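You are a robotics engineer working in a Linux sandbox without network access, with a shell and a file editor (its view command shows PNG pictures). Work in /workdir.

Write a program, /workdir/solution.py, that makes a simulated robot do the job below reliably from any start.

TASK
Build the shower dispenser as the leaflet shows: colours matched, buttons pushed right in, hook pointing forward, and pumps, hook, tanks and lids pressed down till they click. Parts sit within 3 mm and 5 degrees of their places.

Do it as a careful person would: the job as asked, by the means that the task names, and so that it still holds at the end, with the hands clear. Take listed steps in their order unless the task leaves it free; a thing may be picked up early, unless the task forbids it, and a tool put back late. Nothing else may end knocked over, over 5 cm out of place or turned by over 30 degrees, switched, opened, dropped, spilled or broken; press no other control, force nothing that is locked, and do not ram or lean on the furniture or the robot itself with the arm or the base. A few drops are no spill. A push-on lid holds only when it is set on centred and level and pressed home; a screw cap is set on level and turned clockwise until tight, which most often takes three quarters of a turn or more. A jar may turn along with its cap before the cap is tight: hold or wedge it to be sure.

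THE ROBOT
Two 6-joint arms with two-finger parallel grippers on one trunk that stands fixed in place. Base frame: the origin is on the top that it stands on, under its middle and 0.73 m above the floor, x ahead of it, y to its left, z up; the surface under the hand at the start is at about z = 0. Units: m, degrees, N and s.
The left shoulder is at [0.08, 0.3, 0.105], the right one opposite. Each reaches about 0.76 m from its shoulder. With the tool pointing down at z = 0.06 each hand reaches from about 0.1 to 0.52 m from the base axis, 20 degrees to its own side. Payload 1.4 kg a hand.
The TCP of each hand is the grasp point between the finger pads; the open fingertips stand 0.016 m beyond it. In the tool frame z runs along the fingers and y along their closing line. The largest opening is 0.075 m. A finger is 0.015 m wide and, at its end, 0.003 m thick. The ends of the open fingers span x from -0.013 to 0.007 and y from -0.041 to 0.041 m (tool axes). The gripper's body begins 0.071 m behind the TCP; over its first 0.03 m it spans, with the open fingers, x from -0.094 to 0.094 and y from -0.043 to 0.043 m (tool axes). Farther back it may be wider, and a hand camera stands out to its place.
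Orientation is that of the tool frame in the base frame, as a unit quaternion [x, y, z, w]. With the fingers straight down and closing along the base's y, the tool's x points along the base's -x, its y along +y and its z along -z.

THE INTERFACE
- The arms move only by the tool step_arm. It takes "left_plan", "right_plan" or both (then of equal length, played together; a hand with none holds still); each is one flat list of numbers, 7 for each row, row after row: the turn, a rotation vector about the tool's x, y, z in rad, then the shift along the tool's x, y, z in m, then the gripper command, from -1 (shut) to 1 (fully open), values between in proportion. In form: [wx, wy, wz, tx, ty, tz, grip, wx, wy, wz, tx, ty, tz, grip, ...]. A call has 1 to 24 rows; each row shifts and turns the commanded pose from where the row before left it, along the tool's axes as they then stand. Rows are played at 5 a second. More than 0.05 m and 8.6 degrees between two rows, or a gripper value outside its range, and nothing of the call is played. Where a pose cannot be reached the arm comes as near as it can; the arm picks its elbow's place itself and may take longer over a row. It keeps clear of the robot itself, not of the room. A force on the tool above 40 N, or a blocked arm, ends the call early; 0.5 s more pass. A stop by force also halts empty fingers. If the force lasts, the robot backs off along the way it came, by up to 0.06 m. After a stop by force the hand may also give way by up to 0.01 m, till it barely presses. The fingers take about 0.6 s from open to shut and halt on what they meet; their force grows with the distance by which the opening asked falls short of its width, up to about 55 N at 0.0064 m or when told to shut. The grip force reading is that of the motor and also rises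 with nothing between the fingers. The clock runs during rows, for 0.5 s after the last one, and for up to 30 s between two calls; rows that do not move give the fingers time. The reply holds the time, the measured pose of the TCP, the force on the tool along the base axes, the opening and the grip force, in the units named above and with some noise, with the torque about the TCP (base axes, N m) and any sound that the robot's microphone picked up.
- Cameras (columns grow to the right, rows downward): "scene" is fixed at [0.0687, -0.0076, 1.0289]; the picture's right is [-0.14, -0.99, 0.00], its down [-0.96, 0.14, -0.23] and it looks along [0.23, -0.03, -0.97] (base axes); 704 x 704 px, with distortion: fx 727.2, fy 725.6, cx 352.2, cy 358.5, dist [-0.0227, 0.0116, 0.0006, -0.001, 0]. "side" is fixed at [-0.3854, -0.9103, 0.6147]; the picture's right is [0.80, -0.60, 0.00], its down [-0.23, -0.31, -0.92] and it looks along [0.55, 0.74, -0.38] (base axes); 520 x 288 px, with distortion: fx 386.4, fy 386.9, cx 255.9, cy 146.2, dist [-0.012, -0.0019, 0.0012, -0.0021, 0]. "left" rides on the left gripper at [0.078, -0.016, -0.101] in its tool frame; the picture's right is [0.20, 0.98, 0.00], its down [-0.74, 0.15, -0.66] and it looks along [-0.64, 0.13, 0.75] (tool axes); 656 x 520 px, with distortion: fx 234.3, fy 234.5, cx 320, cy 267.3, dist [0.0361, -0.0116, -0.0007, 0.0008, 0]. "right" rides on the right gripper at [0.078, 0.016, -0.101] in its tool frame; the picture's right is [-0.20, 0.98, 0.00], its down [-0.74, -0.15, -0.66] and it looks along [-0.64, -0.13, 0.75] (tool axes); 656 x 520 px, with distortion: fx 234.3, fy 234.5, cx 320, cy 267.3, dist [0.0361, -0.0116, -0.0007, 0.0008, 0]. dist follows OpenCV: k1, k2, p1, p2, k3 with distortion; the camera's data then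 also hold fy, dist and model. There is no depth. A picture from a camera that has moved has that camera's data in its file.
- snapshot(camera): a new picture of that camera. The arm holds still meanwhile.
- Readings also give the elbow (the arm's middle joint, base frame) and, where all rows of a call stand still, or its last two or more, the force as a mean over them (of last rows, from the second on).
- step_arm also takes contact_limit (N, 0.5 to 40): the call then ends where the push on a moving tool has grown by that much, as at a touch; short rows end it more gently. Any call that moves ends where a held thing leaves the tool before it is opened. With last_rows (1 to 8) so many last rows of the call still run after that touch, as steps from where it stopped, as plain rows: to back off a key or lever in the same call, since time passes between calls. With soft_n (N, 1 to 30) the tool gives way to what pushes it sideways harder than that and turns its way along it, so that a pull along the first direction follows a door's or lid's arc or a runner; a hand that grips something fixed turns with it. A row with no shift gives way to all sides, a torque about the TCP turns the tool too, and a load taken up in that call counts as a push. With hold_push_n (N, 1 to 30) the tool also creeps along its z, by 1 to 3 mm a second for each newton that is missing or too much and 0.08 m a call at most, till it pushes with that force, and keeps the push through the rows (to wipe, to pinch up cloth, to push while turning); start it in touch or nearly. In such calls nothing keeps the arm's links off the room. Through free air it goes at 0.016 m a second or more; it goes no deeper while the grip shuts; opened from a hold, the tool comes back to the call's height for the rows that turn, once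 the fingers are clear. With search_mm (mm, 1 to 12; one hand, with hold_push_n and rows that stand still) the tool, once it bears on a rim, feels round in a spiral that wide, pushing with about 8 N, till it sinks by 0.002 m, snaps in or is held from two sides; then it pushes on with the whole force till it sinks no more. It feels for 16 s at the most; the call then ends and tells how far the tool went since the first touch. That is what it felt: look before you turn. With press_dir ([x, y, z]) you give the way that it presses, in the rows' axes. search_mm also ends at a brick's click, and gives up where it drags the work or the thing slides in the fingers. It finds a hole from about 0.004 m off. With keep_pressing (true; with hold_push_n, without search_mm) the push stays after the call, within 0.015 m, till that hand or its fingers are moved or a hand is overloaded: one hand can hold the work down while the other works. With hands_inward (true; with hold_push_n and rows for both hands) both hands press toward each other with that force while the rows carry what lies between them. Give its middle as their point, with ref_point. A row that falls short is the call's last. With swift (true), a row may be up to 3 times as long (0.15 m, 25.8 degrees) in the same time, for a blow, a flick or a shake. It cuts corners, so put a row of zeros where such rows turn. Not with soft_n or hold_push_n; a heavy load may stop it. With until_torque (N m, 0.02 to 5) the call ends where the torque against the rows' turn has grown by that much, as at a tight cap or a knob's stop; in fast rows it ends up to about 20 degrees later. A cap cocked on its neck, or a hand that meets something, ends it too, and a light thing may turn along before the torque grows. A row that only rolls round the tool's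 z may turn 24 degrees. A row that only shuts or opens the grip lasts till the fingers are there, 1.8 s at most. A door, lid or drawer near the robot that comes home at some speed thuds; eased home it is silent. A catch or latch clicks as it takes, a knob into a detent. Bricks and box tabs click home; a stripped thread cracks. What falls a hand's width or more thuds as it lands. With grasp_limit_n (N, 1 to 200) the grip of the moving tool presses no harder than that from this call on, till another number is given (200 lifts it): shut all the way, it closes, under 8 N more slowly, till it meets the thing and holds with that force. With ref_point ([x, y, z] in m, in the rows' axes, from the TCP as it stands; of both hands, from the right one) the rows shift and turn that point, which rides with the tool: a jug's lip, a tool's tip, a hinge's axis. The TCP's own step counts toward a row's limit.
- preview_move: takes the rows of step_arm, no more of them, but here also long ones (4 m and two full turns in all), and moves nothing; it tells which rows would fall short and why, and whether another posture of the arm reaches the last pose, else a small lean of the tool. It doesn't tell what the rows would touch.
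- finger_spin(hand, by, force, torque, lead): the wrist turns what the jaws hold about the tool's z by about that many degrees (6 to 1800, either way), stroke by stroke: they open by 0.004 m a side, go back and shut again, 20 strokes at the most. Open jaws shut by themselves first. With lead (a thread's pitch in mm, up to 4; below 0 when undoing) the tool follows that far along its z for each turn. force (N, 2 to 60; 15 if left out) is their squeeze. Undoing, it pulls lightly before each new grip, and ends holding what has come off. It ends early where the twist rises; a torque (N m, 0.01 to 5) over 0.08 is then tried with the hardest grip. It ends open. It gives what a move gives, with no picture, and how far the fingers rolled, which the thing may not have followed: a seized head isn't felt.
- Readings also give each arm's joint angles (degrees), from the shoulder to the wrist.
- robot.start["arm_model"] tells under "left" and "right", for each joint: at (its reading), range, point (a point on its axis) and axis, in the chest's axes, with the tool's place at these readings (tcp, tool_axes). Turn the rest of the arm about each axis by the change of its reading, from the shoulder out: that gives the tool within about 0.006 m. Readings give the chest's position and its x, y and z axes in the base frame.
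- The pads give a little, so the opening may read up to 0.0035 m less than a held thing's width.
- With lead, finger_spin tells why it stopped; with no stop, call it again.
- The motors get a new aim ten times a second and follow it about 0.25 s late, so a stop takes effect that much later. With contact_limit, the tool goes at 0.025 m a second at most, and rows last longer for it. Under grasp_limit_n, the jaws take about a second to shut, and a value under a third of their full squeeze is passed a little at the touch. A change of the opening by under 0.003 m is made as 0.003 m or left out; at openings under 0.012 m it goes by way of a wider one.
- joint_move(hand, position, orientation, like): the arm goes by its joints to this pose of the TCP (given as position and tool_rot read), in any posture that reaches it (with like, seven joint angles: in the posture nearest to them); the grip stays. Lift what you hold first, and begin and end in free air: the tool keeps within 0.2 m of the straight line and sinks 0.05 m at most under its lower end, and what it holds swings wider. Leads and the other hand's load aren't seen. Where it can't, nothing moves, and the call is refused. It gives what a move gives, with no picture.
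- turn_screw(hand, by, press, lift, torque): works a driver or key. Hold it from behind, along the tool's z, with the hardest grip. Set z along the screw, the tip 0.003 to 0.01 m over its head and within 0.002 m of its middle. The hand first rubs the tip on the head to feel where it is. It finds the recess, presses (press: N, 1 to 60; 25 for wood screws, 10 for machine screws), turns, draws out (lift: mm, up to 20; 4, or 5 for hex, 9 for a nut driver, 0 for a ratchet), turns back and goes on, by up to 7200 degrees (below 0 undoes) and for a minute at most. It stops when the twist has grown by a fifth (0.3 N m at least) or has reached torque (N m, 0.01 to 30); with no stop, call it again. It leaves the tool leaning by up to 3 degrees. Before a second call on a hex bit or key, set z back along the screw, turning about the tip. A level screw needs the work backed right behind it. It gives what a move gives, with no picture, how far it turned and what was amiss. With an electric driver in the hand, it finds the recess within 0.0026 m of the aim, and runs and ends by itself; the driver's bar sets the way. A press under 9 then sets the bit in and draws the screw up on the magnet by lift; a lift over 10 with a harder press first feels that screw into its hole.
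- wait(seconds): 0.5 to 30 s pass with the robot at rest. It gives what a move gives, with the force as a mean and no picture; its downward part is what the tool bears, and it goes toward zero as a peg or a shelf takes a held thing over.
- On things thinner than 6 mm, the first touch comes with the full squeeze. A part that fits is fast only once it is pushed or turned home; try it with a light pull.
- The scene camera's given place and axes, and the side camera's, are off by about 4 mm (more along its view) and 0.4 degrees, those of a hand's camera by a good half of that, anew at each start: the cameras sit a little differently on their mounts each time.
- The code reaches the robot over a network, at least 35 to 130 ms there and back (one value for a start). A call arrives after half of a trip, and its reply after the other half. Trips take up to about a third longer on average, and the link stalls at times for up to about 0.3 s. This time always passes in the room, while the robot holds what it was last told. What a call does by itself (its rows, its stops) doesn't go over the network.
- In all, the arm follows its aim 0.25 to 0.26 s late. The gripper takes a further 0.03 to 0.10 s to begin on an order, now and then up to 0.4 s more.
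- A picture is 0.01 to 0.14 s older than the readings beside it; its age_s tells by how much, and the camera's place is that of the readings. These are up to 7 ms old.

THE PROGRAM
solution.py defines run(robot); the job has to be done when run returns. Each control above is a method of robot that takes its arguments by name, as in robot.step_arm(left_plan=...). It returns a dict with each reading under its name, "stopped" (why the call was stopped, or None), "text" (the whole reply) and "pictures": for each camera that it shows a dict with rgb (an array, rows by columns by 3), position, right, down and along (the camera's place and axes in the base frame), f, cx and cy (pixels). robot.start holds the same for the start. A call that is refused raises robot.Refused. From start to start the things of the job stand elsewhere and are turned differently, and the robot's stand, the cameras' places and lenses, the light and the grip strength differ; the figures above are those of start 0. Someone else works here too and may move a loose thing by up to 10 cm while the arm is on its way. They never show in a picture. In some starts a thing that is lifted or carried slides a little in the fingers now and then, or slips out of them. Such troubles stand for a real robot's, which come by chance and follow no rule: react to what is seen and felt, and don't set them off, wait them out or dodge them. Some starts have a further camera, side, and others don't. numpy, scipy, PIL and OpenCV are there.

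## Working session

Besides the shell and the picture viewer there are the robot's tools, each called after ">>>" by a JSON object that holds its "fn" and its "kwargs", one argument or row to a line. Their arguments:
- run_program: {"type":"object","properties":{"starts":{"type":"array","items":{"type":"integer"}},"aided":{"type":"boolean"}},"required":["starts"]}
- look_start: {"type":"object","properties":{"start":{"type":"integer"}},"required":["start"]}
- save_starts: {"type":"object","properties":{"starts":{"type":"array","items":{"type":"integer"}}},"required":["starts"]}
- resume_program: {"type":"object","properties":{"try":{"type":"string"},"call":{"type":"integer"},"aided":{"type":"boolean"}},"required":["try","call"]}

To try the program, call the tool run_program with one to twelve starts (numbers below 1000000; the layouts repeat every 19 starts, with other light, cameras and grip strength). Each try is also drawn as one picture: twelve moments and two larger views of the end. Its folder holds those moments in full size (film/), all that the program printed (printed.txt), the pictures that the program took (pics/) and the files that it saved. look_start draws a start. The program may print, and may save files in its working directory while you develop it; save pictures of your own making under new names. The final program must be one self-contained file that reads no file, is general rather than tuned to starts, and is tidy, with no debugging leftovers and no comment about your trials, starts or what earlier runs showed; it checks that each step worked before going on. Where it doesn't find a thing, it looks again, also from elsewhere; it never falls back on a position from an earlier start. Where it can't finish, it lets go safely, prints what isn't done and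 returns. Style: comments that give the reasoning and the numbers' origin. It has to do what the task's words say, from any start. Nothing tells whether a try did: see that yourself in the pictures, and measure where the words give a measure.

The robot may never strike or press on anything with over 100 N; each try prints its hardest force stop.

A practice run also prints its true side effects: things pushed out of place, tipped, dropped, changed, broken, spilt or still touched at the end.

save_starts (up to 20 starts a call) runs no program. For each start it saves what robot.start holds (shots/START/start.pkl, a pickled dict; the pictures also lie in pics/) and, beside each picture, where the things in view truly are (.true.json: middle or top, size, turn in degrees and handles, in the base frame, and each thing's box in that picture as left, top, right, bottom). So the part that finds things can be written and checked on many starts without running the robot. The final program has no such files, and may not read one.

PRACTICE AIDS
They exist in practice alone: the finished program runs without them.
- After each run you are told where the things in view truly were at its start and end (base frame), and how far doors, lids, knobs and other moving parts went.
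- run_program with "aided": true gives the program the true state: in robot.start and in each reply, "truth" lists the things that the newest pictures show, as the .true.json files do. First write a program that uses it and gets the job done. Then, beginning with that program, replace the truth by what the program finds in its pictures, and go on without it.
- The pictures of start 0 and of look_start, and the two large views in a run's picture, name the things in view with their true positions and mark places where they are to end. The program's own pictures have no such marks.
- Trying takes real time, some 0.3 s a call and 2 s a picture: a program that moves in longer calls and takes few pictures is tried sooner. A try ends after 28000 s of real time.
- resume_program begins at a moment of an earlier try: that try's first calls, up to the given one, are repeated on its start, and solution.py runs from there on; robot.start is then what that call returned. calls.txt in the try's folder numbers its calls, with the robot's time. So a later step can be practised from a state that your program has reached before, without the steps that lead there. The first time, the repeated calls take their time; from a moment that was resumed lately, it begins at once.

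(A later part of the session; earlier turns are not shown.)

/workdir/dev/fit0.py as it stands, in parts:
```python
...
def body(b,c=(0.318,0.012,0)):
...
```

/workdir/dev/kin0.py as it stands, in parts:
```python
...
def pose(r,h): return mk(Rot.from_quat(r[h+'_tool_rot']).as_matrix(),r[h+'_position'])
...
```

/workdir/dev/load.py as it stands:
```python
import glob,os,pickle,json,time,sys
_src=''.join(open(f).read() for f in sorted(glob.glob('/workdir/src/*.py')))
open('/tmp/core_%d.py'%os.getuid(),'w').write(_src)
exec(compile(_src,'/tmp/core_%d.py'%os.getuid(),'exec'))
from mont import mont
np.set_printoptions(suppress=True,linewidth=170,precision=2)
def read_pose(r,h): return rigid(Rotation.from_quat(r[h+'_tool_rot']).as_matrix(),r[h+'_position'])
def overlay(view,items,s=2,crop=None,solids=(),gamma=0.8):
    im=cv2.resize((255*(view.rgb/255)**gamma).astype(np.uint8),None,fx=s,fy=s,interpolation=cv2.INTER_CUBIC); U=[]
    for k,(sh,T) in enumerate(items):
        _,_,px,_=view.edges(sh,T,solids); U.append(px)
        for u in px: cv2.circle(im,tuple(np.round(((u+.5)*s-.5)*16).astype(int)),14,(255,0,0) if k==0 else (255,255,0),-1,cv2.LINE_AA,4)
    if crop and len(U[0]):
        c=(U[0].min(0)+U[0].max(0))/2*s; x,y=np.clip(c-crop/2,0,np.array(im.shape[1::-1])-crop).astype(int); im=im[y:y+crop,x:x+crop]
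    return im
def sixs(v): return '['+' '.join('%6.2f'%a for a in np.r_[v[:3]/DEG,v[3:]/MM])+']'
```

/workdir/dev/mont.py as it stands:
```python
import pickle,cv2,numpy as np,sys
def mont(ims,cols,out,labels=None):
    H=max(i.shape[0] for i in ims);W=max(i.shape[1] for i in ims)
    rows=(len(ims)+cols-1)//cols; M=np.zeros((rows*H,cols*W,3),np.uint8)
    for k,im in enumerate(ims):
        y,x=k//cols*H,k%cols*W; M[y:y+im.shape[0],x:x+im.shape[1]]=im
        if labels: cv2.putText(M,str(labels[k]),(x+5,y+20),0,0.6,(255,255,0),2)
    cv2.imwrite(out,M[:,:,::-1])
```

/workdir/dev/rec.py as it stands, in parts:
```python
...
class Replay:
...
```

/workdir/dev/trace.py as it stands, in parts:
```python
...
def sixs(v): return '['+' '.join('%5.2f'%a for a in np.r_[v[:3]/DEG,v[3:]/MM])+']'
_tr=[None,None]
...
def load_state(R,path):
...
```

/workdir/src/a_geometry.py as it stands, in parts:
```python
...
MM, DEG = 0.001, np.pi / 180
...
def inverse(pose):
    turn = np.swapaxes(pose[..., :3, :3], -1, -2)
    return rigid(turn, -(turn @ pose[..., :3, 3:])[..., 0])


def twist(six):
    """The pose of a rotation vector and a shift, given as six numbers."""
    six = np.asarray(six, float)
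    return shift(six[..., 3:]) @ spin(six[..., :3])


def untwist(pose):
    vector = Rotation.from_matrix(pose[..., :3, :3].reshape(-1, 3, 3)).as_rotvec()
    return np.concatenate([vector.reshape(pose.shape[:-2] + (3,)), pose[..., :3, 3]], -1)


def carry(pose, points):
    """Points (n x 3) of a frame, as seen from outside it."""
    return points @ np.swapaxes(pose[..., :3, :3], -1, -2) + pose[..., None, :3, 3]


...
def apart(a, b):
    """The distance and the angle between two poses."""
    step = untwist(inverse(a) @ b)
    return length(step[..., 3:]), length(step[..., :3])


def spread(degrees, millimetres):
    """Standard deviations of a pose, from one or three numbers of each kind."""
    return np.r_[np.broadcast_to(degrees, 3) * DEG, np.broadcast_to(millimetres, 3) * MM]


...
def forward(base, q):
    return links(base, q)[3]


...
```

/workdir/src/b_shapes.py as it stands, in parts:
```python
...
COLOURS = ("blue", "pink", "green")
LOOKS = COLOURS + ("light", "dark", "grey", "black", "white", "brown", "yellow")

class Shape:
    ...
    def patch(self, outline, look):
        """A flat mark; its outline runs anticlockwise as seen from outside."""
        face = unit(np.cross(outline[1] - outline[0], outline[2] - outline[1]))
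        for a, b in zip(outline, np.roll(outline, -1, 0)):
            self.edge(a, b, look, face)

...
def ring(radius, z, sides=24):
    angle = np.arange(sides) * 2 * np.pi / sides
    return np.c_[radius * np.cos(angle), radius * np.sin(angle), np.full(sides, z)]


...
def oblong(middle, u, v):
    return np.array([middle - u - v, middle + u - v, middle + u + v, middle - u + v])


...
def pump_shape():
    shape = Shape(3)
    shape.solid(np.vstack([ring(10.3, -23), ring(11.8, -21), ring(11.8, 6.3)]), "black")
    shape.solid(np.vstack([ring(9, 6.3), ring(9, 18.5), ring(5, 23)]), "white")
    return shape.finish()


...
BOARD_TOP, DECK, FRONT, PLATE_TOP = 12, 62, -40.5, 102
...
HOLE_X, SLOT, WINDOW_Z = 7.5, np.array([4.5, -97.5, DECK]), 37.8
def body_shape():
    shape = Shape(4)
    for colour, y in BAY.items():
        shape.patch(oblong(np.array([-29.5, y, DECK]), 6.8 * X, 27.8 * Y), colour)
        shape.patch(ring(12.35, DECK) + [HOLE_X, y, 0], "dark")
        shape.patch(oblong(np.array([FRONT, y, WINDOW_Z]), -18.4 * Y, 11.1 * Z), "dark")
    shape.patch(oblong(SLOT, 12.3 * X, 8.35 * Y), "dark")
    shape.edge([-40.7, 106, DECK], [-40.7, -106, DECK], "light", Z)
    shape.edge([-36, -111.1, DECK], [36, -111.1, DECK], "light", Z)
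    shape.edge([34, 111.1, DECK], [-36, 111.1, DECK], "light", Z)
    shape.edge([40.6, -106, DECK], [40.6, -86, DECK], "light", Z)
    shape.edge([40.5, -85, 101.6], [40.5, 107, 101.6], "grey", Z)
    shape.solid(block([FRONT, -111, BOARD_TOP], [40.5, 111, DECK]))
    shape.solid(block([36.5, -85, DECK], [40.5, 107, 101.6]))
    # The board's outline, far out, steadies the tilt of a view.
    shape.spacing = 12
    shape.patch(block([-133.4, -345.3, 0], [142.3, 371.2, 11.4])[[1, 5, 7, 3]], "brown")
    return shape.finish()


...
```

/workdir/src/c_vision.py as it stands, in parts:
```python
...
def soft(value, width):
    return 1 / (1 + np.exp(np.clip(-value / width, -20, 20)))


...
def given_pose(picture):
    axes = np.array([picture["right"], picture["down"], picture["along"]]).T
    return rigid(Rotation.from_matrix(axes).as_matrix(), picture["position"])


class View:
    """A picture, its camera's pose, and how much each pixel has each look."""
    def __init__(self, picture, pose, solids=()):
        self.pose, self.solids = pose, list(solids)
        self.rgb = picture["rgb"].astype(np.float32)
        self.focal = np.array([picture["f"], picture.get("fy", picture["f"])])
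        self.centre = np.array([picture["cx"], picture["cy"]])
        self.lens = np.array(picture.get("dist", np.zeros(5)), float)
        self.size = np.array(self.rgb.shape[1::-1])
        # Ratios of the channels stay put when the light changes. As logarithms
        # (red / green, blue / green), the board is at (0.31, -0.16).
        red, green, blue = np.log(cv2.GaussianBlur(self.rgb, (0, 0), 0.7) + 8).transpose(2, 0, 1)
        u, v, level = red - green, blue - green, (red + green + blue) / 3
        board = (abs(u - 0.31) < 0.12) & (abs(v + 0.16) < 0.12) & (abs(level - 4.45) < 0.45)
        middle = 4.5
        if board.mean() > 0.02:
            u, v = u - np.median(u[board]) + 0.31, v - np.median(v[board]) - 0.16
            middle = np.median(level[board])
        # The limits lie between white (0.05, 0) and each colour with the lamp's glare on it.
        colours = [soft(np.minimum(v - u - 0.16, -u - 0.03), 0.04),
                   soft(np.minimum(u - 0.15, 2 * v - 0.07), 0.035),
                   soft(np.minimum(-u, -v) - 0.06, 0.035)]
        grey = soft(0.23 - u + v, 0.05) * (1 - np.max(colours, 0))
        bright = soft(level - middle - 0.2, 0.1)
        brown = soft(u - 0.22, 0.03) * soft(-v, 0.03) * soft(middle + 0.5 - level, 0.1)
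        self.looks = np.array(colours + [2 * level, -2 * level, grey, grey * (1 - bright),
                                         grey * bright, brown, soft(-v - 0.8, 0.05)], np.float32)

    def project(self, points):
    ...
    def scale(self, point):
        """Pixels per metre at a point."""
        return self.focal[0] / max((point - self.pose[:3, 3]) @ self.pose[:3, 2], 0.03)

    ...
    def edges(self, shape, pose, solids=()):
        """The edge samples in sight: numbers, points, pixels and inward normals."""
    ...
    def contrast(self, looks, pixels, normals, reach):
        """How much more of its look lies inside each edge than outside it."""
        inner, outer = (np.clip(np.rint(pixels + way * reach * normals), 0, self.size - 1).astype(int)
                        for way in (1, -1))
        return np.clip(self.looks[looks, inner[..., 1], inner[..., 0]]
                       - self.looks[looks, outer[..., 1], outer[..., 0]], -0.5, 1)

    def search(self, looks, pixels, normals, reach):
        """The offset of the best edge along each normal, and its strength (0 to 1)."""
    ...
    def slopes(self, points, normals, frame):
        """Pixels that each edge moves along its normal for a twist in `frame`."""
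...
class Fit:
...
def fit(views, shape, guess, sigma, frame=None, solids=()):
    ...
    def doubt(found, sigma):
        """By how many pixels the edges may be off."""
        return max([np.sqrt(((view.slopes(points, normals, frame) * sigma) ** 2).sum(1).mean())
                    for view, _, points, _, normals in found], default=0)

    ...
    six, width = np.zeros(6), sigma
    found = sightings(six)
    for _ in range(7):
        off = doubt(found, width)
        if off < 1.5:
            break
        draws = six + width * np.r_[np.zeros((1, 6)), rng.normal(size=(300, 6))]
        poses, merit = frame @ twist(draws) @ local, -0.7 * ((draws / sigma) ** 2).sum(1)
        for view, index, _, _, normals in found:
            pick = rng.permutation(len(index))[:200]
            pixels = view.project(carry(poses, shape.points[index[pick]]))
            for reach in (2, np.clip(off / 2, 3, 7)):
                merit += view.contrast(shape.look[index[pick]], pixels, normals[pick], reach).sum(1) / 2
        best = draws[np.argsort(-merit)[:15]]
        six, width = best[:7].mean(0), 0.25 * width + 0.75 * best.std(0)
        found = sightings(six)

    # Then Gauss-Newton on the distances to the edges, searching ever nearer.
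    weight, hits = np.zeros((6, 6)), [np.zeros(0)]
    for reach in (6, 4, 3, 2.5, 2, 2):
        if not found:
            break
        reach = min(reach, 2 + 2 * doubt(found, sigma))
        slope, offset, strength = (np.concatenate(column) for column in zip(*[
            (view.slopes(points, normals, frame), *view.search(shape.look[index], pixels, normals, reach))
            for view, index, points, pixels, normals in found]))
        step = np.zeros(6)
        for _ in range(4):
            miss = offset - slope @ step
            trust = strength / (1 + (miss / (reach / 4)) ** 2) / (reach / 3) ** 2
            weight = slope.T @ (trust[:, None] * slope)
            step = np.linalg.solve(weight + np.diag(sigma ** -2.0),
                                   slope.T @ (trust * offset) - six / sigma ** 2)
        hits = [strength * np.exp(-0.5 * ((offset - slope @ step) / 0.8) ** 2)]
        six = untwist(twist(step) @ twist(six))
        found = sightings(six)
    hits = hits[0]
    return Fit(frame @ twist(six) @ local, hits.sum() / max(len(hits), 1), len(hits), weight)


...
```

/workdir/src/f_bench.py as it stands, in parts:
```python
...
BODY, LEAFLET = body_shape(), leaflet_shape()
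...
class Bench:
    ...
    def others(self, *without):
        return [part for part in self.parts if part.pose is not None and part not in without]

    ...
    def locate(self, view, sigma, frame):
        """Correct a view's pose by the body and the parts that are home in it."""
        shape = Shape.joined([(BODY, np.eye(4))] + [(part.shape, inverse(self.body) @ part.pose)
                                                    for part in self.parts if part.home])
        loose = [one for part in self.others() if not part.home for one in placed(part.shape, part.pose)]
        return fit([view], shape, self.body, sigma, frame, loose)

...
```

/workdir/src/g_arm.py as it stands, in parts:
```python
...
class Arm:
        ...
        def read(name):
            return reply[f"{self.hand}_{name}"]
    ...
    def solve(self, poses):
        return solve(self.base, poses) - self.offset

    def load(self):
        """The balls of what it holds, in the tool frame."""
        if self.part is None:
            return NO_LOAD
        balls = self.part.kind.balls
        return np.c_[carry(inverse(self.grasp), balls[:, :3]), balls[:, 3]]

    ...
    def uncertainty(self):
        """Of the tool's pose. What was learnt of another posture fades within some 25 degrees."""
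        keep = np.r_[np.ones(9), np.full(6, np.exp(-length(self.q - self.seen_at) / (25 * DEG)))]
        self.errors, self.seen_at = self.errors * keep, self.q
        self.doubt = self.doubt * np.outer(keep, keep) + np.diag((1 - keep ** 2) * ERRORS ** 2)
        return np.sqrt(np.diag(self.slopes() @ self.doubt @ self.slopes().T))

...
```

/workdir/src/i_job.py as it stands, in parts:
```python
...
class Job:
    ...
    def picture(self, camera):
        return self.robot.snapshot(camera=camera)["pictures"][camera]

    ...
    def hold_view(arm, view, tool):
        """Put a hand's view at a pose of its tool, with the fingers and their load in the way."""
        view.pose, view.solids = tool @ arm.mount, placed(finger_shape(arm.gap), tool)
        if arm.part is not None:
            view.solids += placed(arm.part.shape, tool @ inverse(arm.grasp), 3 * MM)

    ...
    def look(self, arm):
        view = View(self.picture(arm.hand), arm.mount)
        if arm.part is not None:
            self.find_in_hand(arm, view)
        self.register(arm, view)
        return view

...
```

```bash
cd /workdir
cd dev && python3 looks.py ../runs/009_start21 50 53 58 68 105 114 z
```

```text
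  50    0.0   hand 0.30/48 [ 0.17 -5.90 -0.36 -1.04 -0.15  0.23] gap 23.0
  50    0.0   reg right False 0.46/12 x3 [-0.00  0.00 -0.00  0.01  0.00 -0.00] 0.1s
  50    0.0     true [ 110. -362.   65.] tilt 75 yaw -141.0, est-true [-1.1 -0.3  0.5]
  53    0.0   hand 0.33/56 [-0.56 -4.11  1.07  5.66  0.10 -7.40] gap 23.0
  53    0.0   reg right True 0.76/178 x2 [ 0.31  0.03 -0.41  1.50 -1.51  0.74] 0.1s
  53    0.0     true [ 10.  77. 106.] tilt 7 yaw -161.0, est-true [-8.1 -5.3 -0.4]
  58    0.0   hand 0.33/56 [ 0.02  0.96  0.14  0.65  0.12 -0.38] gap 23.0
  58    0.0   reg right True 0.63/96 x2 [ 0.01  0.07  0.07  0.49 -0.15  0.26] 0.1s
  58    0.0     true [16. 84. 88.] tilt 11 yaw -161.0, est-true [-8.6 -5.9 -0. ]
  68    0.0   hand 0.29/57 [ 0.00  0.00  0.00  0.00 -0.00 -0.00] gap 23.0
  68    0.0   reg right True 0.64/52 x2 [ 0.08 -0.04  0.05 -0.25 -0.32  0.54] 0.1s
  68    0.0     true [18. 83. 88.] tilt 11 yaw -161.0, est-true [-9.4 -5.4 -2.1]
 105    0.0   hand 0.83/43 [ 0.03  0.51  0.52 -2.41  0.06  0.10] gap 35.3
 105    0.0   reg left True 0.45/92 x4 [ 0.14 -0.47 -0.09 -3.75 -0.85  0.35] 0.2s
 105    0.0     true [-81. 272.  66.] tilt 0 yaw -90.0, est-true [ 1.5  1.5 -2.4]
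 114    0.0   hand 0.65/49 [-0.65 -18.87 -0.57 -3.22  0.03 -6.80] gap 35.3
 114    0.0   reg left True 0.51/238 x4 [-0.04 -0.07  0.36 -1.76  0.33  1.33] 0.3s
 114    0.0     true [-65. -50.  42.] tilt 0 yaw 90.0, est-true [-3.6 -0.2 -1.5]
```

View /workdir/v/a.png

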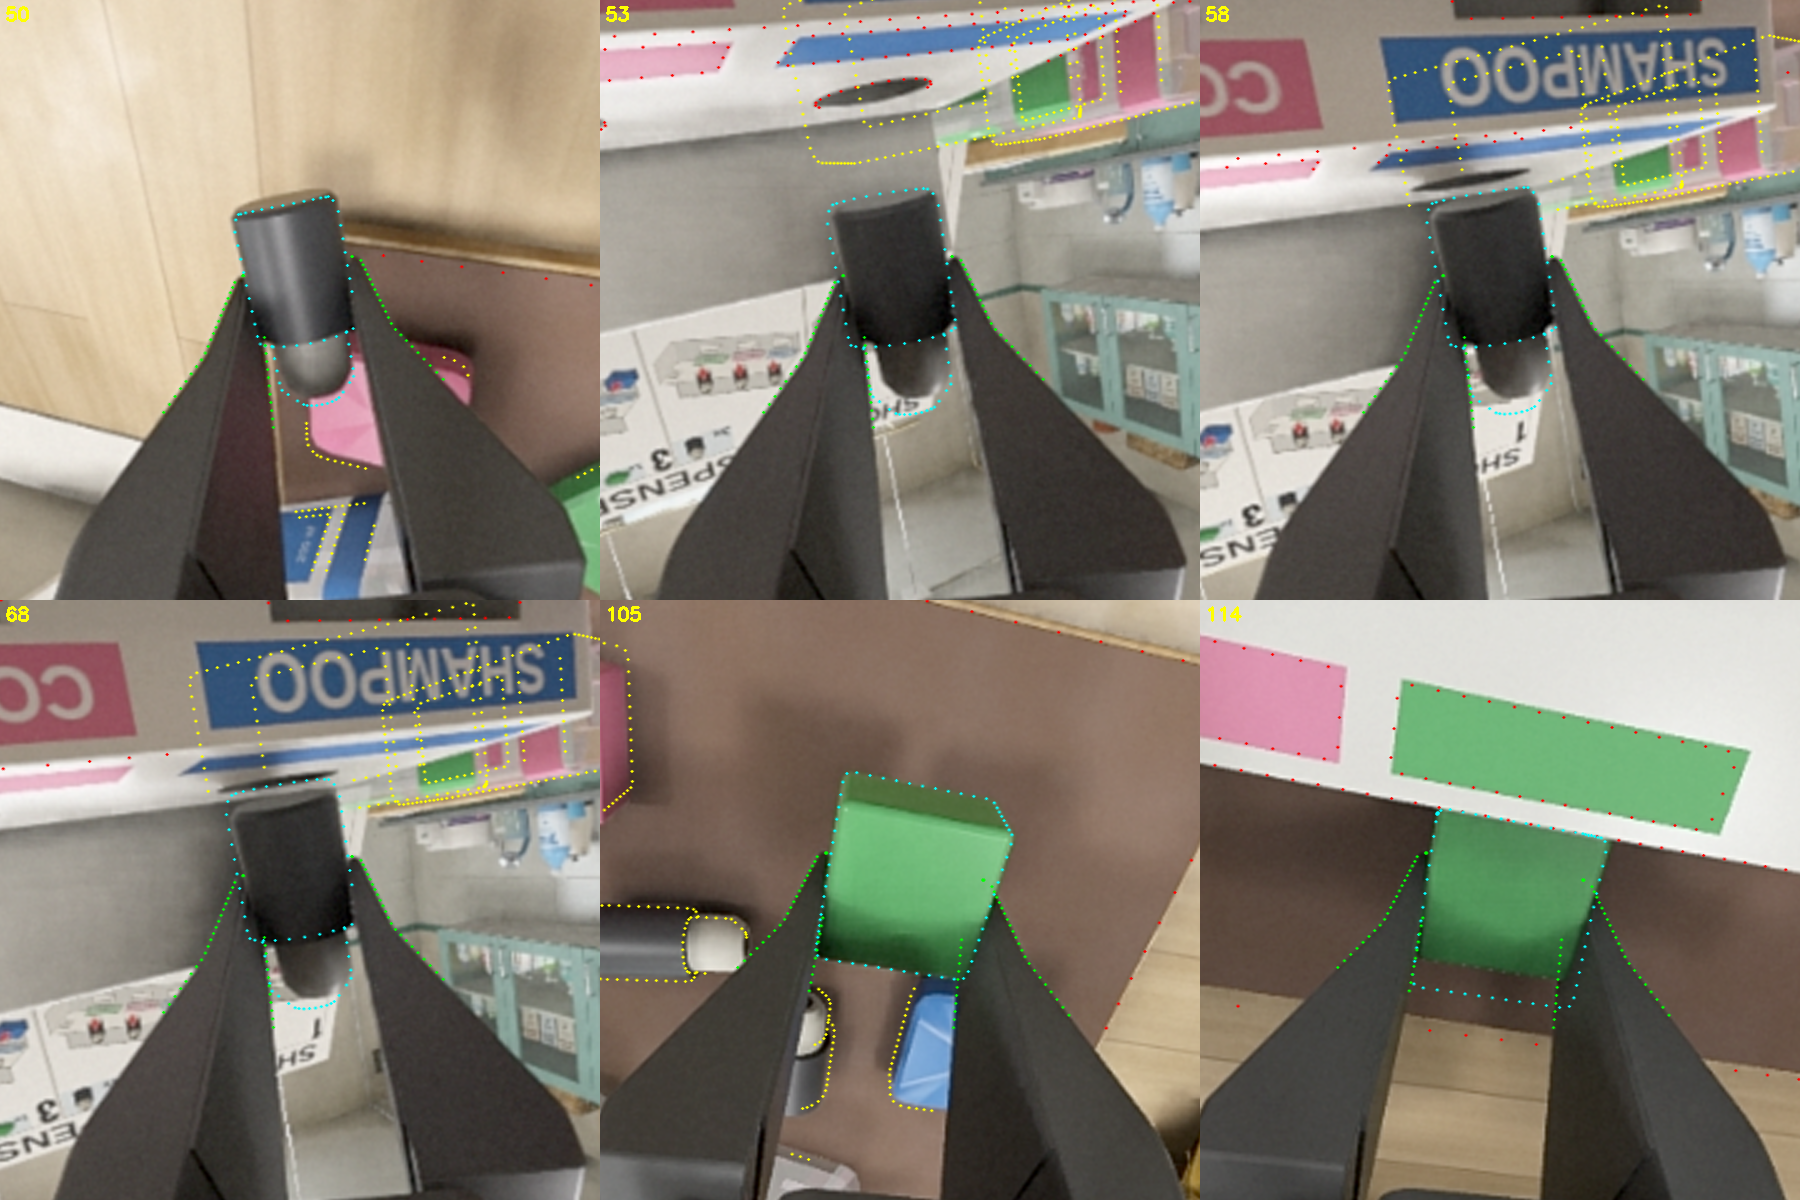

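```bash
cd /workdir && python3 - <<'E'
import re
def sub(f,a,b):
    s=open(f).read(); assert s.count(a)==1,(f,a,s.count(a)); open(f,'w').write(s.replace(a,b))
f='src/c_vision.py'
sub(f,'''        self.looks = np.array(colours + [2 * level, -2 * level, grey, grey * (1 - bright),
                                         grey * bright, brown, soft(-v - 0.8, 0.05)], np.float32)''',
'''        # A pump is told from the board by its hue, and from grey things by its brightness.
        black, white = grey * (1 - bright), grey * bright
        self.looks = np.array(colours + [2 * level, -2 * level, grey, black, brown, soft(-v - 0.8, 0.05),
                                         0.8 * (black - level), 0.5 * (white + grey + level)], np.float32)''')
sub(f,'''        return self.focal[0] / max((point - self.pose[:3, 3]) @ self.pose[:3, 2], 0.03)''',
'''        return self.focal[0] / np.maximum((point - self.pose[:3, 3]) @ self.pose[:3, 2], 0.03)''')
sub(f,'''        for view, index, _, _, normals in found:
            pick = rng.permutation(len(index))[:200]
            pixels = view.project(carry(poses, shape.points[index[pick]]))
            for reach in (2, np.clip(off / 2, 3, 7)):
                merit += view.contrast(shape.look[index[pick]], pixels, normals[pick], reach).sum(1) / 2''',
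'''        for view, index, points, _, normals in found:
            pick = rng.permutation(len(index))[:200]
            pixels = view.project(carry(poses, shape.points[index[pick]]))
            widest = np.maximum(5 * MM * view.scale(points[pick, None]), 5)  # within the narrower marks
            for reach in (2, np.clip(off / 2, 3, widest)):
                merit += view.contrast(shape.look[index[pick]], pixels, normals[pick], reach).sum(1) / 2''')
sub(f,'''    for reach in (6, 4, 3, 2.5, 2, 2):
        if not found:
            break
        reach = min(reach, 2 + 2 * doubt(found, sigma))
        slope, offset, strength = (np.concatenate(column) for column in zip(*[
            (view.slopes(points, normals, frame), *view.search(shape.look[index], pixels, normals, reach))
            for view, index, points, pixels, normals in found]))
        step = np.zeros(6)
        for _ in range(4):
            miss = offset - slope @ step
            trust = strength / (1 + (miss / (reach / 4)) ** 2) / (reach / 3) ** 2
''','''    for reach in (6, 4, 3, 2.5, 2, 2):
        if not found:
            break
        # Close by, the 0.25 mm to which a shape is known count for more than the blur.
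        coarse = np.concatenate([np.hypot(0.95, 0.35 * MM * view.scale(points))
                                 for view, _, points, _, _ in found])
        reach = min(reach, 2 + 2 * doubt(found, sigma))
        slope, offset, strength = (np.concatenate(column) for column in zip(*[
            (view.slopes(points, normals, frame),
             *view.search(shape.look[index], pixels, normals, reach * np.median(coarse) ** 2))
            for view, index, points, pixels, normals in found]))
        slope, offset, step = slope / coarse[:, None], offset / coarse, np.zeros(6)
        for _ in range(4):
            miss = offset - slope @ step
            trust = strength / (1 + (miss / (reach / 4)) ** 2) / (reach / 3) ** 2
''')
f='src/b_shapes.py'
sub(f,'''("light", "dark", "grey", "black", "white", "brown", "yellow")''','''("light", "dark", "grey", "black", "brown", "yellow", "barrel", "nozzle")''')
sub(f,'ring(11.8, 6.3)]), "black")','ring(11.8, 6.3)]), "barrel")')
sub(f,'ring(5, 23)]), "white")','ring(5, 23)]), "nozzle")')
sub(f,'''        shape.patch(oblong(np.array([FRONT, y, WINDOW_Z]), -18.4 * Y, 11.1 * Z), "dark")
''','''        shape.patch(oblong(np.array([FRONT, y, WINDOW_Z]), -18.4 * Y, 11.1 * Z), "dark")
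        shape.patch(oblong(np.array([FRONT, y, 56]), -27.8 * Y, 4.5 * Z), colour)
''')
E
cd dev && cat > t26.py <<'E'
"""edge residuals of the body over registered hand views"""
from looks import *
import collections
acc=collections.defaultdict(list); ims=[]
def resid(v,shape,P,solids,acc):
    idx,pts,px,nr=v.edges(shape,P,solids)
    if not len(idx): return
    off,st=v.search(shape.look[idx],px,nr,4); rate=((v.project(pts+1e-4*shape.inward[idx]@P[:3,:3].T)-px)*nr).sum(1)/1e-4*MM
    for i,o,s,r in zip(idx,off,st,rate):
        if s>0.5 and r>1.0: acc[i].append((o/r,r))
for d in sys.argv[1:]:
    R=rec.Replay(d)
    for f in sorted(glob.glob(d+'/st/look_*.pkl'),key=lambda f:int(f.split('_')[-1][:-4])):
        n=int(f.split('_')[-1][:-4])+1; R.n=n-1; _tr[:]=[open('/dev/null','w'),R]; load.save_state=lambda *a:None
        job=load_state(R,f); arm=job.looker; v=View(job.picture(arm.hand),arm.mount); t0=arm.tool(); best=None; res=[]
        for k in range(12):
            tool=t0@twist(spread(0.5,3)*job.rng.normal(size=6)*(k>0)); job.hold_view(arm,v,tool); F=job.bench.locate(v,spread(0.6,3.5),tool); tool=job.bench.body@inverse(F.pose)@tool; res.append((F.score,tool))
            if best is None or F.score>best[0].score: best=F,tool
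        print(n,'%.2f/%d'%(best[0].score,best[0].count),sixs(untwist(inverse(t0)@best[1])),'same %d'%sum(apart(t,best[1])[0]<MM for s,t in res),np.array([s for s,t in res if apart(t,best[1])[0]>MM]))
        if best[0].score>0.6 and best[0].count>100: job.hold_view(arm,v,best[1]); resid(v,BODY,job.bench.body,[],acc)
G=collections.defaultdict(list)
for i,l in acc.items():
    p=BODY.points[i]/MM; lk=LOOKS[BODY.look[i]]; ax=np.abs(BODY.inward[i]).argmax()
    key=(lk,'hole',round(p[1]/64)) if lk=='dark' and BODY.face[i][2]>.5 and p[1]>-80 else (lk,'xyz'[ax]+'%+d'%np.sign(BODY.inward[i][ax]),round(p[ax],1),'front' if BODY.face[i][0]<-.5 else 'top')
    G[key]+=l
for k in sorted(G,key=str): a=np.array(G[k]); print(k,len(a),'in by %.2f sd %.2f'%(np.median(a[:,0]),a[:,0].std()),'px/mm %.1f'%a[:,1].mean())
E
python3 t26.py ../runs/009_start21
```

```text
Traceback (most recent call last):
  File "/workdir/dev/t26.py", line 14, in <module>
    n=int(f.split('_')[-1][:-4])+1; R.n=n-1; _tr[:]=[open('/dev/null','w'),R]; load.save_state=lambda *a:None
                                             ^^^
NameError: name '_tr' is not defined. Did you mean: 'str'?
```

```bash
cd /workdir/dev && sed -i 's/^from looks import \*/from looks import *\nfrom load import _tr,_job/' t26.py && python3 t26.py ../runs/009_start21
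```

```text
41 0.56/25 [ 0.50 -0.30  0.13 -1.07 -0.59 -1.79] same 2 [0.56 0.51 0.53 0.51 0.54 0.54 0.5  0.54 0.51 0.51]
50 0.47/12 [ 0.10 -0.05  0.02 -2.26 -1.06 -0.83] same 2 [0.35 0.4  0.43 0.46 0.39 0.38 0.47 0.28 0.31 0.09]
53 0.68/241 [ 0.16  0.02 -0.32  1.17 -1.80  1.20] same 12 []
58 0.68/170 [-0.86  0.47  0.36 -0.05 -0.36  1.59] same 9 [0.66 0.66 0.63]
63 0.68/154 [-1.09  0.56  0.27 -0.88 -0.12  1.35] same 4 [0.66 0.66 0.65 0.65 0.67 0.66 0.66 0.66]
68 0.70/133 [-0.48  0.20  0.12 -0.68 -0.32  1.00] same 11 [0.69]
71 0.81/105 [-0.15  0.13 -0.08 -0.78  0.28 -0.98] same 12 []
74 0.69/196 [-0.13 -0.14 -0.14  0.57 -0.89  1.15] same 12 []
78 0.80/259 [-0.02  0.00  0.08 -0.75 -0.46 -1.26] same 12 []
88 0.70/138 [ 0.57  0.01 -0.17  0.25 -4.08 -0.53] same 12 []
96 0.45/121 [ 0.83 -0.67  0.04 -3.96 -0.15  1.25] same 7 [0.43 0.43 0.38 0.43 0.43]
105 0.45/87 [ 0.74 -0.45 -0.02 -4.48  2.49  3.68] same 2 [0.44 0.43 0.44 0.28 0.43 0.43 0.41 0.43 0.44 0.42]
108 0.64/214 [-0.74 -0.15 -0.01  2.66 -6.09  5.92] same 10 [0.5 0.6]
114 0.59/237 [-0.40  0.98  0.41 -1.73  0.03  2.04] same 12 []
119 0.62/265 [-0.17  1.95  0.37 -1.79  0.05 -2.54] same 12 []
124 0.64/263 [ 0.85  1.06  0.31 -2.44 -0.37  0.32] same 11 [0.56]
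127 0.86/255 [-0.38 -0.13 -0.76  3.86  1.21 -2.33] same 12 []
130 0.75/347 [ 0.30 -0.23 -0.09  0.24 -0.14  1.38] same 12 []
134 0.62/192 [ 0.95 -0.25  0.19 -0.78  0.57 -1.58] same 11 [0.59]
145 0.65/166 [ 0.50 -0.57  0.06 -3.48  4.03 -4.69] same 12 []
('blue', 'x+1', np.float64(-36.3), 'top') 67 in by -0.18 sd 0.23 px/mm 2.3
('blue', 'x-1', np.float64(-22.7), 'top') 66 in by -0.13 sd 0.52 px/mm 2.3
('blue', 'y+1', np.float64(49.2), 'front') 18 in by -0.03 sd 0.16 px/mm 3.1
('blue', 'y+1', np.float64(49.2), 'top') 25 in by -0.01 sd 0.30 px/mm 2.5
('blue', 'y-1', np.float64(104.8), 'front') 14 in by -0.10 sd 0.12 px/mm 2.2
('blue', 'y-1', np.float64(104.8), 'top') 3 in by -0.29 sd 0.02 px/mm 1.4
('blue', 'z+1', np.float64(51.5), 'front') 109 in by -0.06 sd 0.18 px/mm 3.3
('blue', 'z-1', np.float64(60.5), 'front') 117 in by 0.14 sd 0.37 px/mm 3.1
('brown', 'x+1', np.float64(-133.4), 'top') 96 in by -0.01 sd 0.30 px/mm 1.3
('brown', 'x-1', np.float64(142.3), 'top') 7 in by -0.01 sd 0.49 px/mm 1.6
('dark', 'hole', -1) 112 in by -0.21 sd 0.35 px/mm 2.7
('dark', 'hole', 0) 131 in by -0.14 sd 0.32 px/mm 2.6
('dark', 'hole', 1) 47 in by -0.12 sd 0.64 px/mm 1.9
('dark', 'x+1', np.float64(-7.8), 'top') 20 in by -0.38 sd 0.35 px/mm 2.8
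('dark', 'x-1', np.float64(16.8), 'top') 16 in by -0.07 sd 0.26 px/mm 3.2
('dark', 'y+1', np.float64(-105.8), 'top') 29 in by -0.34 sd 0.46 px/mm 2.2
('dark', 'y+1', np.float64(-5.4), 'front') 13 in by -0.21 sd 1.04 px/mm 1.6
('dark', 'y+1', np.float64(-69.4), 'front') 5 in by -0.03 sd 0.81 px/mm 1.4
('dark', 'y+1', np.float64(58.6), 'front') 41 in by -0.04 sd 0.09 px/mm 3.2
('dark', 'y-1', np.float64(-32.6), 'front') 7 in by -0.27 sd 0.22 px/mm 1.7
('dark', 'y-1', np.float64(-89.2), 'top') 30 in by -0.14 sd 0.35 px/mm 2.3
('dark', 'y-1', np.float64(31.4), 'front') 42 in by 0.05 sd 0.37 px/mm 3.5
('dark', 'y-1', np.float64(95.4), 'front') 37 in by 0.02 sd 0.13 px/mm 2.5
('dark', 'z+1', np.float64(26.7), 'front') 75 in by 0.01 sd 0.34 px/mm 3.8
('dark', 'z-1', np.float64(48.9), 'front') 122 in by -0.63 sd 0.19 px/mm 3.5
('green', 'x+1', np.float64(-36.3), 'top') 79 in by -0.16 sd 0.10 px/mm 2.4
('green', 'x-1', np.float64(-22.7), 'top') 79 in by -0.30 sd 0.21 px/mm 2.6
('green', 'y+1', np.float64(-78.8), 'front') 3 in by -0.09 sd 0.25 px/mm 1.2
('green', 'y+1', np.float64(-78.8), 'top') 7 in by -0.26 sd 0.55 px/mm 2.2
('green', 'y-1', np.float64(-23.2), 'front') 6 in by -0.11 sd 0.05 px/mm 1.7
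('green', 'y-1', np.float64(-23.2), 'top') 18 in by -0.14 sd 0.18 px/mm 2.5
('green', 'z+1', np.float64(51.5), 'front') 6 in by 0.03 sd 0.08 px/mm 1.4
('green', 'z-1', np.float64(60.5), 'front') 26 in by 0.04 sd 0.69 px/mm 1.4
('grey', 'x-1', np.float64(40.5), 'top') 9 in by -0.92 sd 0.72 px/mm 1.7
('light', 'x+1', np.float64(-40.7), 'top') 340 in by 0.05 sd 0.19 px/mm 2.3
('light', 'x-1', np.float64(40.6), 'top') 5 in by 0.05 sd 0.04 px/mm 3.0
('light', 'y+1', np.float64(-111.1), 'top') 70 in by 0.07 sd 0.72 px/mm 2.2
('light', 'y-1', np.float64(111.1), 'top') 17 in by 0.21 sd 0.15 px/mm 1.2
('pink', 'x+1', np.float64(-36.3), 'top') 119 in by -0.18 sd 0.38 px/mm 2.3
('pink', 'x-1', np.float64(-22.7), 'top') 107 in by -0.18 sd 0.26 px/mm 2.5
('pink', 'y+1', np.float64(-14.8), 'front') 7 in by -0.24 sd 0.47 px/mm 1.7
('pink', 'y+1', np.float64(-14.8), 'top') 20 in by -0.09 sd 0.26 px/mm 2.5
('pink', 'y-1', np.float64(40.8), 'front') 17 in by -0.33 sd 0.14 px/mm 3.4
('pink', 'y-1', np.float64(40.8), 'top') 26 in by -0.26 sd 0.20 px/mm 2.7
('pink', 'z+1', np.float64(51.5), 'front') 83 in by -0.12 sd 0.18 px/mm 3.9
('pink', 'z-1', np.float64(60.5), 'front') 100 in by 0.28 sd 0.37 px/mm 3.8
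```

```bash
cd /workdir/dev && python3 looks.py ../runs/009_start21 96 108 119 134
```

```text
  96    0.0   reg left False 0.43/123 x3 [ 0.12  0.03 -0.03 -0.17 -0.67  0.20] 0.2s
 108    0.0   hand 0.80/43 [ 0.15  0.46 -0.26  0.03  0.05 -0.11] gap 35.3
 108    0.0   reg left True 0.63/215 x2 [ 0.45 -0.72  0.11  2.88 -5.49  4.62] 0.2s
 108    0.0     true [-88. -44.  52.] tilt 1 yaw 90.0, est-true [ 3.1 -0.8 -4. ]
 119    0.0   hand 0.55/38 [ 0.05 -1.95 -0.03  3.39  0.08  1.60] gap 35.3
 119    0.0   reg left True 0.60/265 x2 [ 0.23  0.71  0.42 -1.53  0.28 -3.42] 0.2s
 119    0.0     true [-57. -52.  42.] tilt 20 yaw 90.0, est-true [-2.1  0.4 -1.6]
 134    0.0   reg left True 0.59/204 x2 [ 0.47 -0.09 -0.07 -1.38  0.38 -0.70] 0.1s
```

View /workdir/v/a.png

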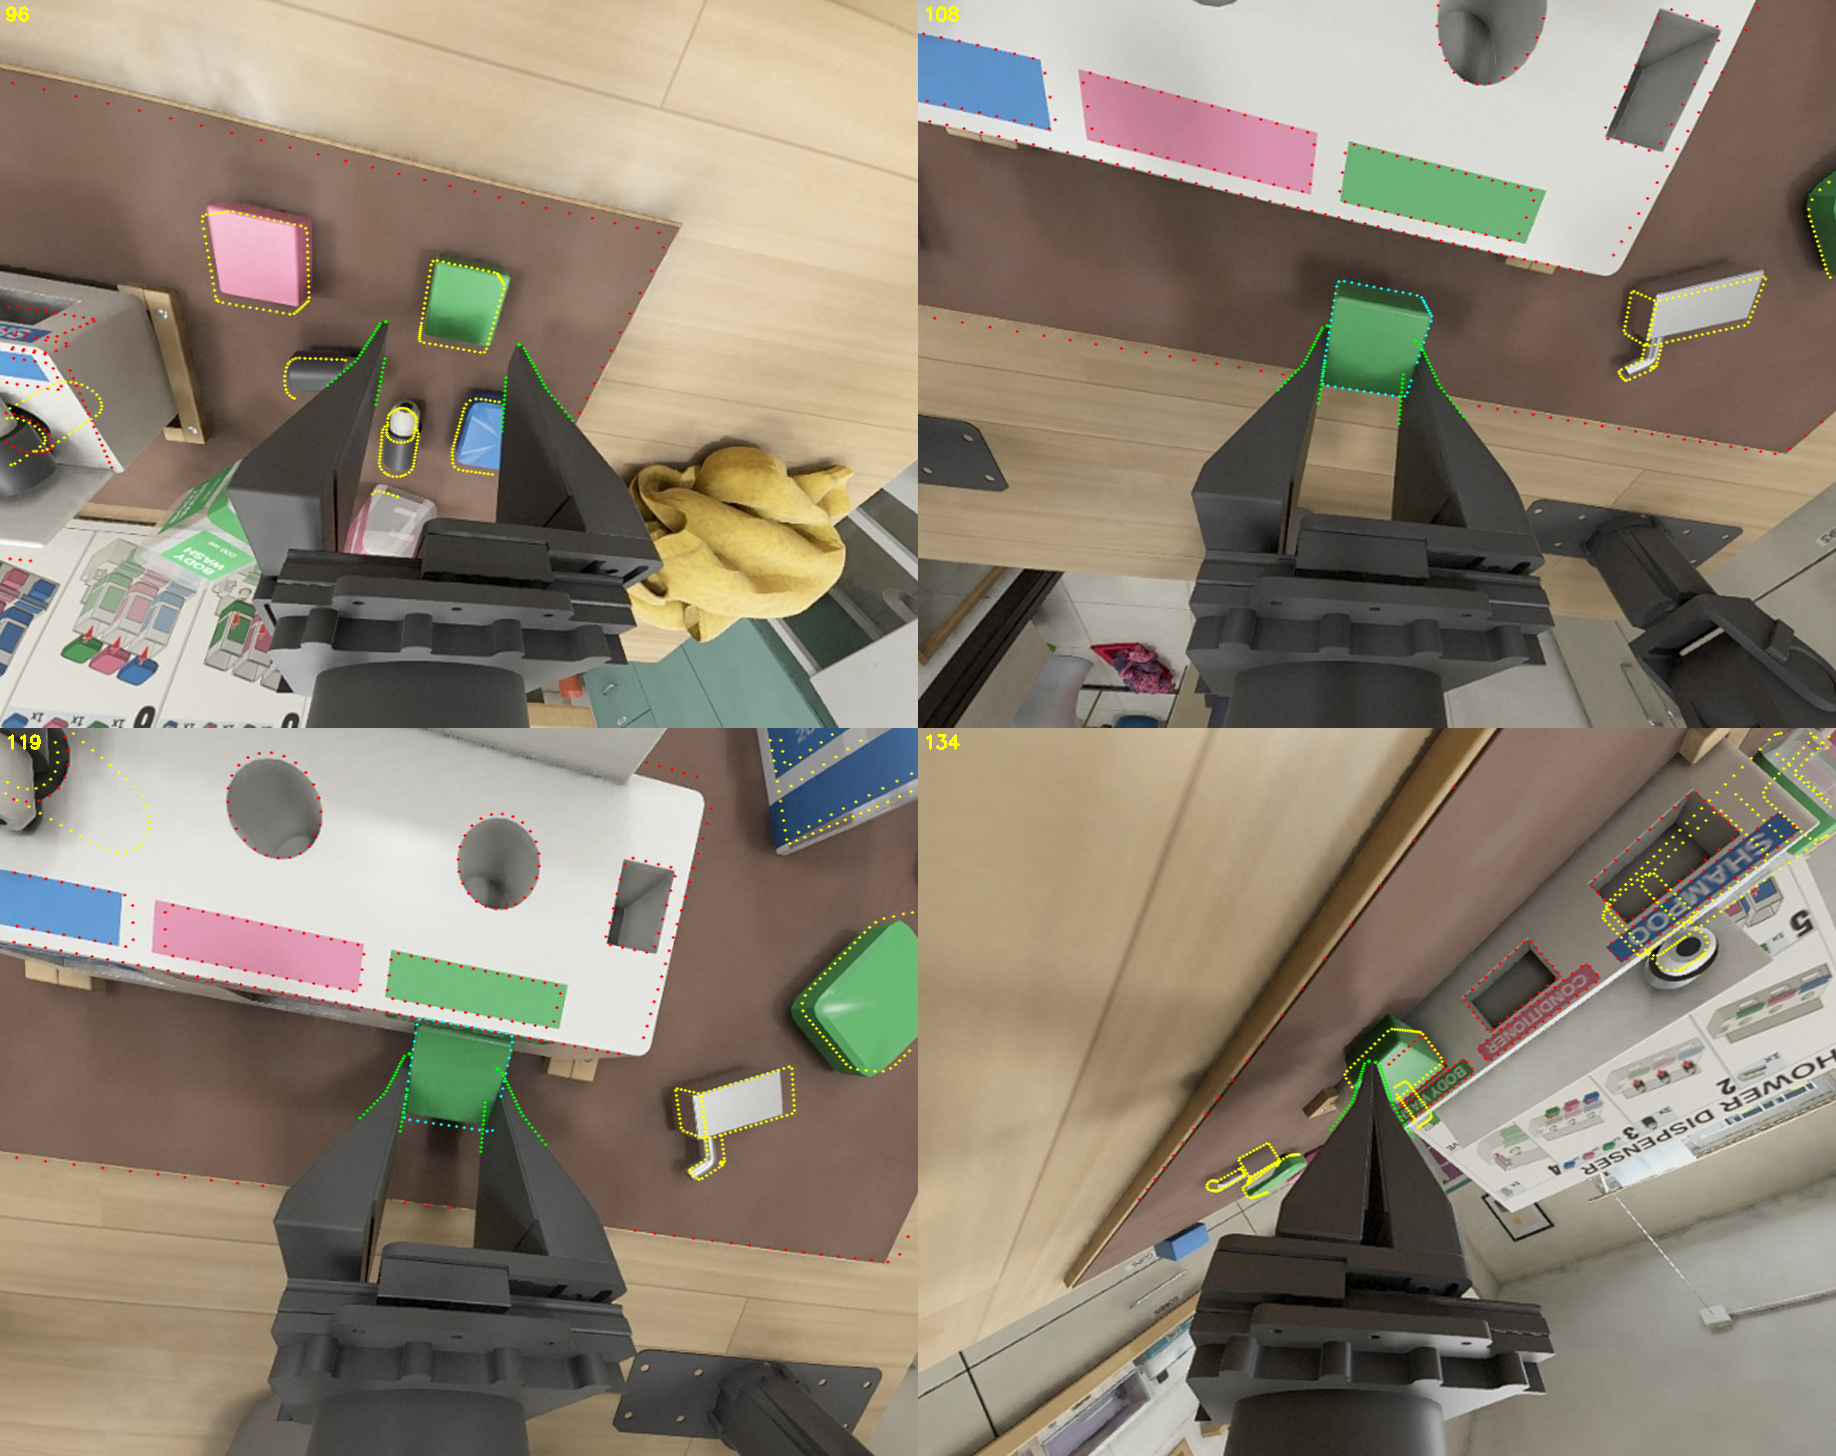

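```bash
cd /workdir/dev && cat > t27.py <<'E'
from looks import *
from load import _tr,_job
d=sys.argv[1]; R=rec.Replay(d); out={}
for n in map(int,sys.argv[2:]):
    R.n=n-1; _tr[:]=[open('/dev/null','w'),R]; load.save_state=lambda *a:None
    job=load_state(R,f'{d}/st/look_{n-1}.pkl'); arm=job.looker; v=View(job.picture(arm.hand),arm.mount); t0=arm.tool(); res=[]; sg=arm.uncertainty()
    for k in range(40):
        tool=t0@twist(spread(1.5,7)*job.rng.normal(size=6)*(k>0))
        for rep in range(2):
            job.hold_view(arm,v,tool); F=job.bench.locate(v,spread(1.5,6),tool); tool=job.bench.body@inverse(F.pose)@tool
        res.append((F.score,F.count,tool))
    res.sort(key=lambda r:-(r[0]-.3)*r[1]); s,c,b=res[0]; out[n]=b
    q=arm.solve(b)
    print(n,'%.2f/%d'%(s,c),sixs(untwist(inverse(t0)@b)),'same %d'%sum(apart(t,b)[0]<MM for _,_,t in res),'sigma',sixs(sg)); print('     q',arm.q/DEG,'off',(solve(arm.stand,b)-arm.q)/DEG,'way',arm.way)
pickle.dump(out,open('/tmp/best.pkl','wb'))
E
python3 t27.py ../runs/009_start21 96 105 108 114 119 124 127 130 134 145
```

```text
96 0.52/114 [-3.03 -7.59 -0.71  6.79 10.44 -9.31] same 3 sigma [ 0.27  0.39  0.32  1.68  1.23  1.17]
     q [ -3.35   3.98 114.49  74.02   2.5   -4.69] off [  0.72 -10.63   5.6   -4.68  -4.78   1.82] way [-1.  1.  1. -1.  1. -1.]
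105 0.59/88 [-3.59 -8.08 -0.99  6.86  9.12 -7.72] same 8 sigma [ 0.27  0.40  0.32  1.69  1.22  1.16]
     q [ -2.63   3.16 115.55  73.5    1.67  -4.3 ] off [ -0.03 -11.06   6.17  -5.24  -5.17   0.91] way [-1. -1. -1.  1.  1. -1.]
108 0.65/213 [-0.38  1.57  0.10  2.33 -6.28  8.53] same 1 sigma [ 0.38  0.25  0.32  1.64  1.69  1.71]
     q [-72.73  17.93 100.08  61.91  -7.62 105.32] off [-1.18 -1.4   4.27 -6.21 -2.51  0.68] way [-1.  1. -1. -1. -1.  1.]
114 0.73/234 [ 0.59  6.68  0.79 -1.34 -0.70  8.07] same 5 sigma [ 0.23  0.19  0.19  0.91  0.94  0.99]
     q [-69.47  20.4   99.37  58.99  -7.96 108.43] off [-3.34 -0.79  6.12 -8.57 -7.19 -0.31] way [ 1.  1. -1. -1. -1.  1.]
119 0.83/252 [-0.01  7.01  0.43 -3.05  0.05  4.74] same 2 sigma [ 0.31  0.22  0.31  1.52  1.50  1.40]
     q [-76.07  20.54 108.1   46.7  -27.37 103.65] off [-3.3   1.07  5.07 -8.26 -7.57 -0.07] way [ 1.  1. -1. -1. -1.  1.]
124 0.66/397 [-0.27  6.14 -0.12 -3.31 -0.48  8.65] same 21 sigma [ 0.17  0.16  0.17  0.72  0.71  0.68]
     q [-77.18  19.98 110.24  45.33 -27.86 102.5 ] off [-3.51  1.4   4.97 -8.18 -7.48 -0.46] way [ 1.  1. -1. -1. -1.  1.]
127 0.85/256 [-0.37 -0.14 -0.76  3.87  1.21 -2.34] same 40 sigma [ 0.17  0.14  0.17  0.78  0.76  0.72]
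     q [-75.85  20.8  110.71  42.66 -28.34 104.2 ] off [-1.82 -0.24  0.84 -1.63 -1.74  0.08] way [ 1.    1.   -0.22 -1.   -0.11  1.  ]
130 0.73/366 [ 0.30 -0.22 -0.10  0.24 -0.14  1.38] same 40 sigma [ 0.24  0.17  0.24  1.12  1.10  1.03]
     q [-81.99  20.13 111.21  46.24 -29.86  97.23] off [-1.44  0.28  0.43 -1.45 -1.62 -0.11] way [-1. -1.  1.  1. -1. -1.]
134 0.62/209 [ 4.01  1.36  0.19 -2.23  3.41 -4.09] same 3 sigma [ 0.24  0.29  0.38  1.68  1.49  1.33]
     q [-82.48  24.46 102.8   45.43 -48.13 -19.51] off [ 0.02 -1.36 -0.58  0.48  2.67  1.61] way [-1.  1.  1. -1. -1. -1.]
145 0.62/188 [ 3.82  0.03  0.80 -3.40  5.34 -5.82] same 39 sigma [ 0.21  0.22  0.33  1.25  1.16  1.12]
     q [-79.19  27.49 101.76  42.76 -60.3  -17.26] off [-0.79 -2.12  0.54 -0.36  2.56  2.46] way [-1.  1. -1.  1. -1. -1.]
```

```bash
cd /workdir/dev && cat > t28.py <<'E'
from looks import *
from load import _tr,_job
d=sys.argv[1]; R=rec.Replay(d); best=pickle.load(open('/tmp/best.pkl','rb')); ims=[]; ns=list(map(int,sys.argv[2:]))
for n in ns:
    R.n=n-1; _tr[:]=[open('/dev/null','w'),R]; load.save_state=lambda *a:None
    job=load_state(R,f'{d}/st/look_{n-1}.pkl'); arm=job.looker; pic=job.picture(arm.hand); v=View(pic,arm.mount); job.hold_view(arm,v,best[n]); b=job.bench
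    print(n,{k:pic[k] for k in pic if k not in('rgb',)}); print('   mount given',sixs(untwist(inverse(arm.mount)@inverse(forward(arm.stand,arm.q))@given_pose(pic))))
    ims.append(overlay(v,[(BODY,b.body)]+[(p.shape,p.pose) for p in b.others()],1.4,gamma=0.7))
mont(ims,2,'../v/a.png',ns)
E
python3 t28.py ../runs/009_start21 105 119 127 145
```

```text
105 {'position': array([0.19, 0.27, 0.19]), 'right': array([-0.23,  0.97,  0.03]), 'down': array([0.86, 0.19, 0.48]), 'along': array([ 0.46,  0.14, -0.88]), 'f': 234.3, 'cx': 320.0, 'cy': 267.3, 'fy': 234.5, 'dist': array([ 0.04, -0.01, -0.  ,  0.  ,  0.  ]), 'model': 'radial', 'age_s': 0.103}
   mount given [-0.17  0.04 -0.25  0.38  3.44  3.06]
119 {'position': array([ 0.28, -0.02,  0.17]), 'right': array([ 0.21, -0.97,  0.07]), 'down': array([-0.95, -0.19,  0.23]), 'along': array([-0.21, -0.11, -0.97]), 'f': 234.3, 'cx': 320.0, 'cy': 267.3, 'fy': 234.5, 'dist': array([ 0.04, -0.01, -0.  ,  0.  ,  0.  ]), 'model': 'radial', 'age_s': 0.098}
   mount given [-0.17  0.08 -0.21  1.89  1.79  2.25]
127 {'position': array([ 0.28, -0.01,  0.16]), 'right': array([ 0.21, -0.97,  0.08]), 'down': array([-0.96, -0.19,  0.22]), 'along': array([-0.2 , -0.12, -0.97]), 'f': 234.3, 'cx': 320.0, 'cy': 267.3, 'fy': 234.5, 'dist': array([ 0.04, -0.01, -0.  ,  0.  ,  0.  ]), 'model': 'radial', 'age_s': 0.114}
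   mount given [-0.22  0.12 -0.16  1.77  1.39  2.57]
145 {'position': array([0.14, 0.03, 0.06]), 'right': array([0.32, 0.66, 0.68]), 'down': array([-0.28, -0.63,  0.73]), 'along': array([ 0.91, -0.42, -0.02]), 'f': 234.3, 'cx': 320.0, 'cy': 267.3, 'fy': 234.5, 'dist': array([ 0.04, -0.01, -0.  ,  0.  ,  0.  ]), 'model': 'radial', 'age_s': 0.113}
   mount given [-0.15  0.06 -0.23  1.21  2.32  3.59]
```

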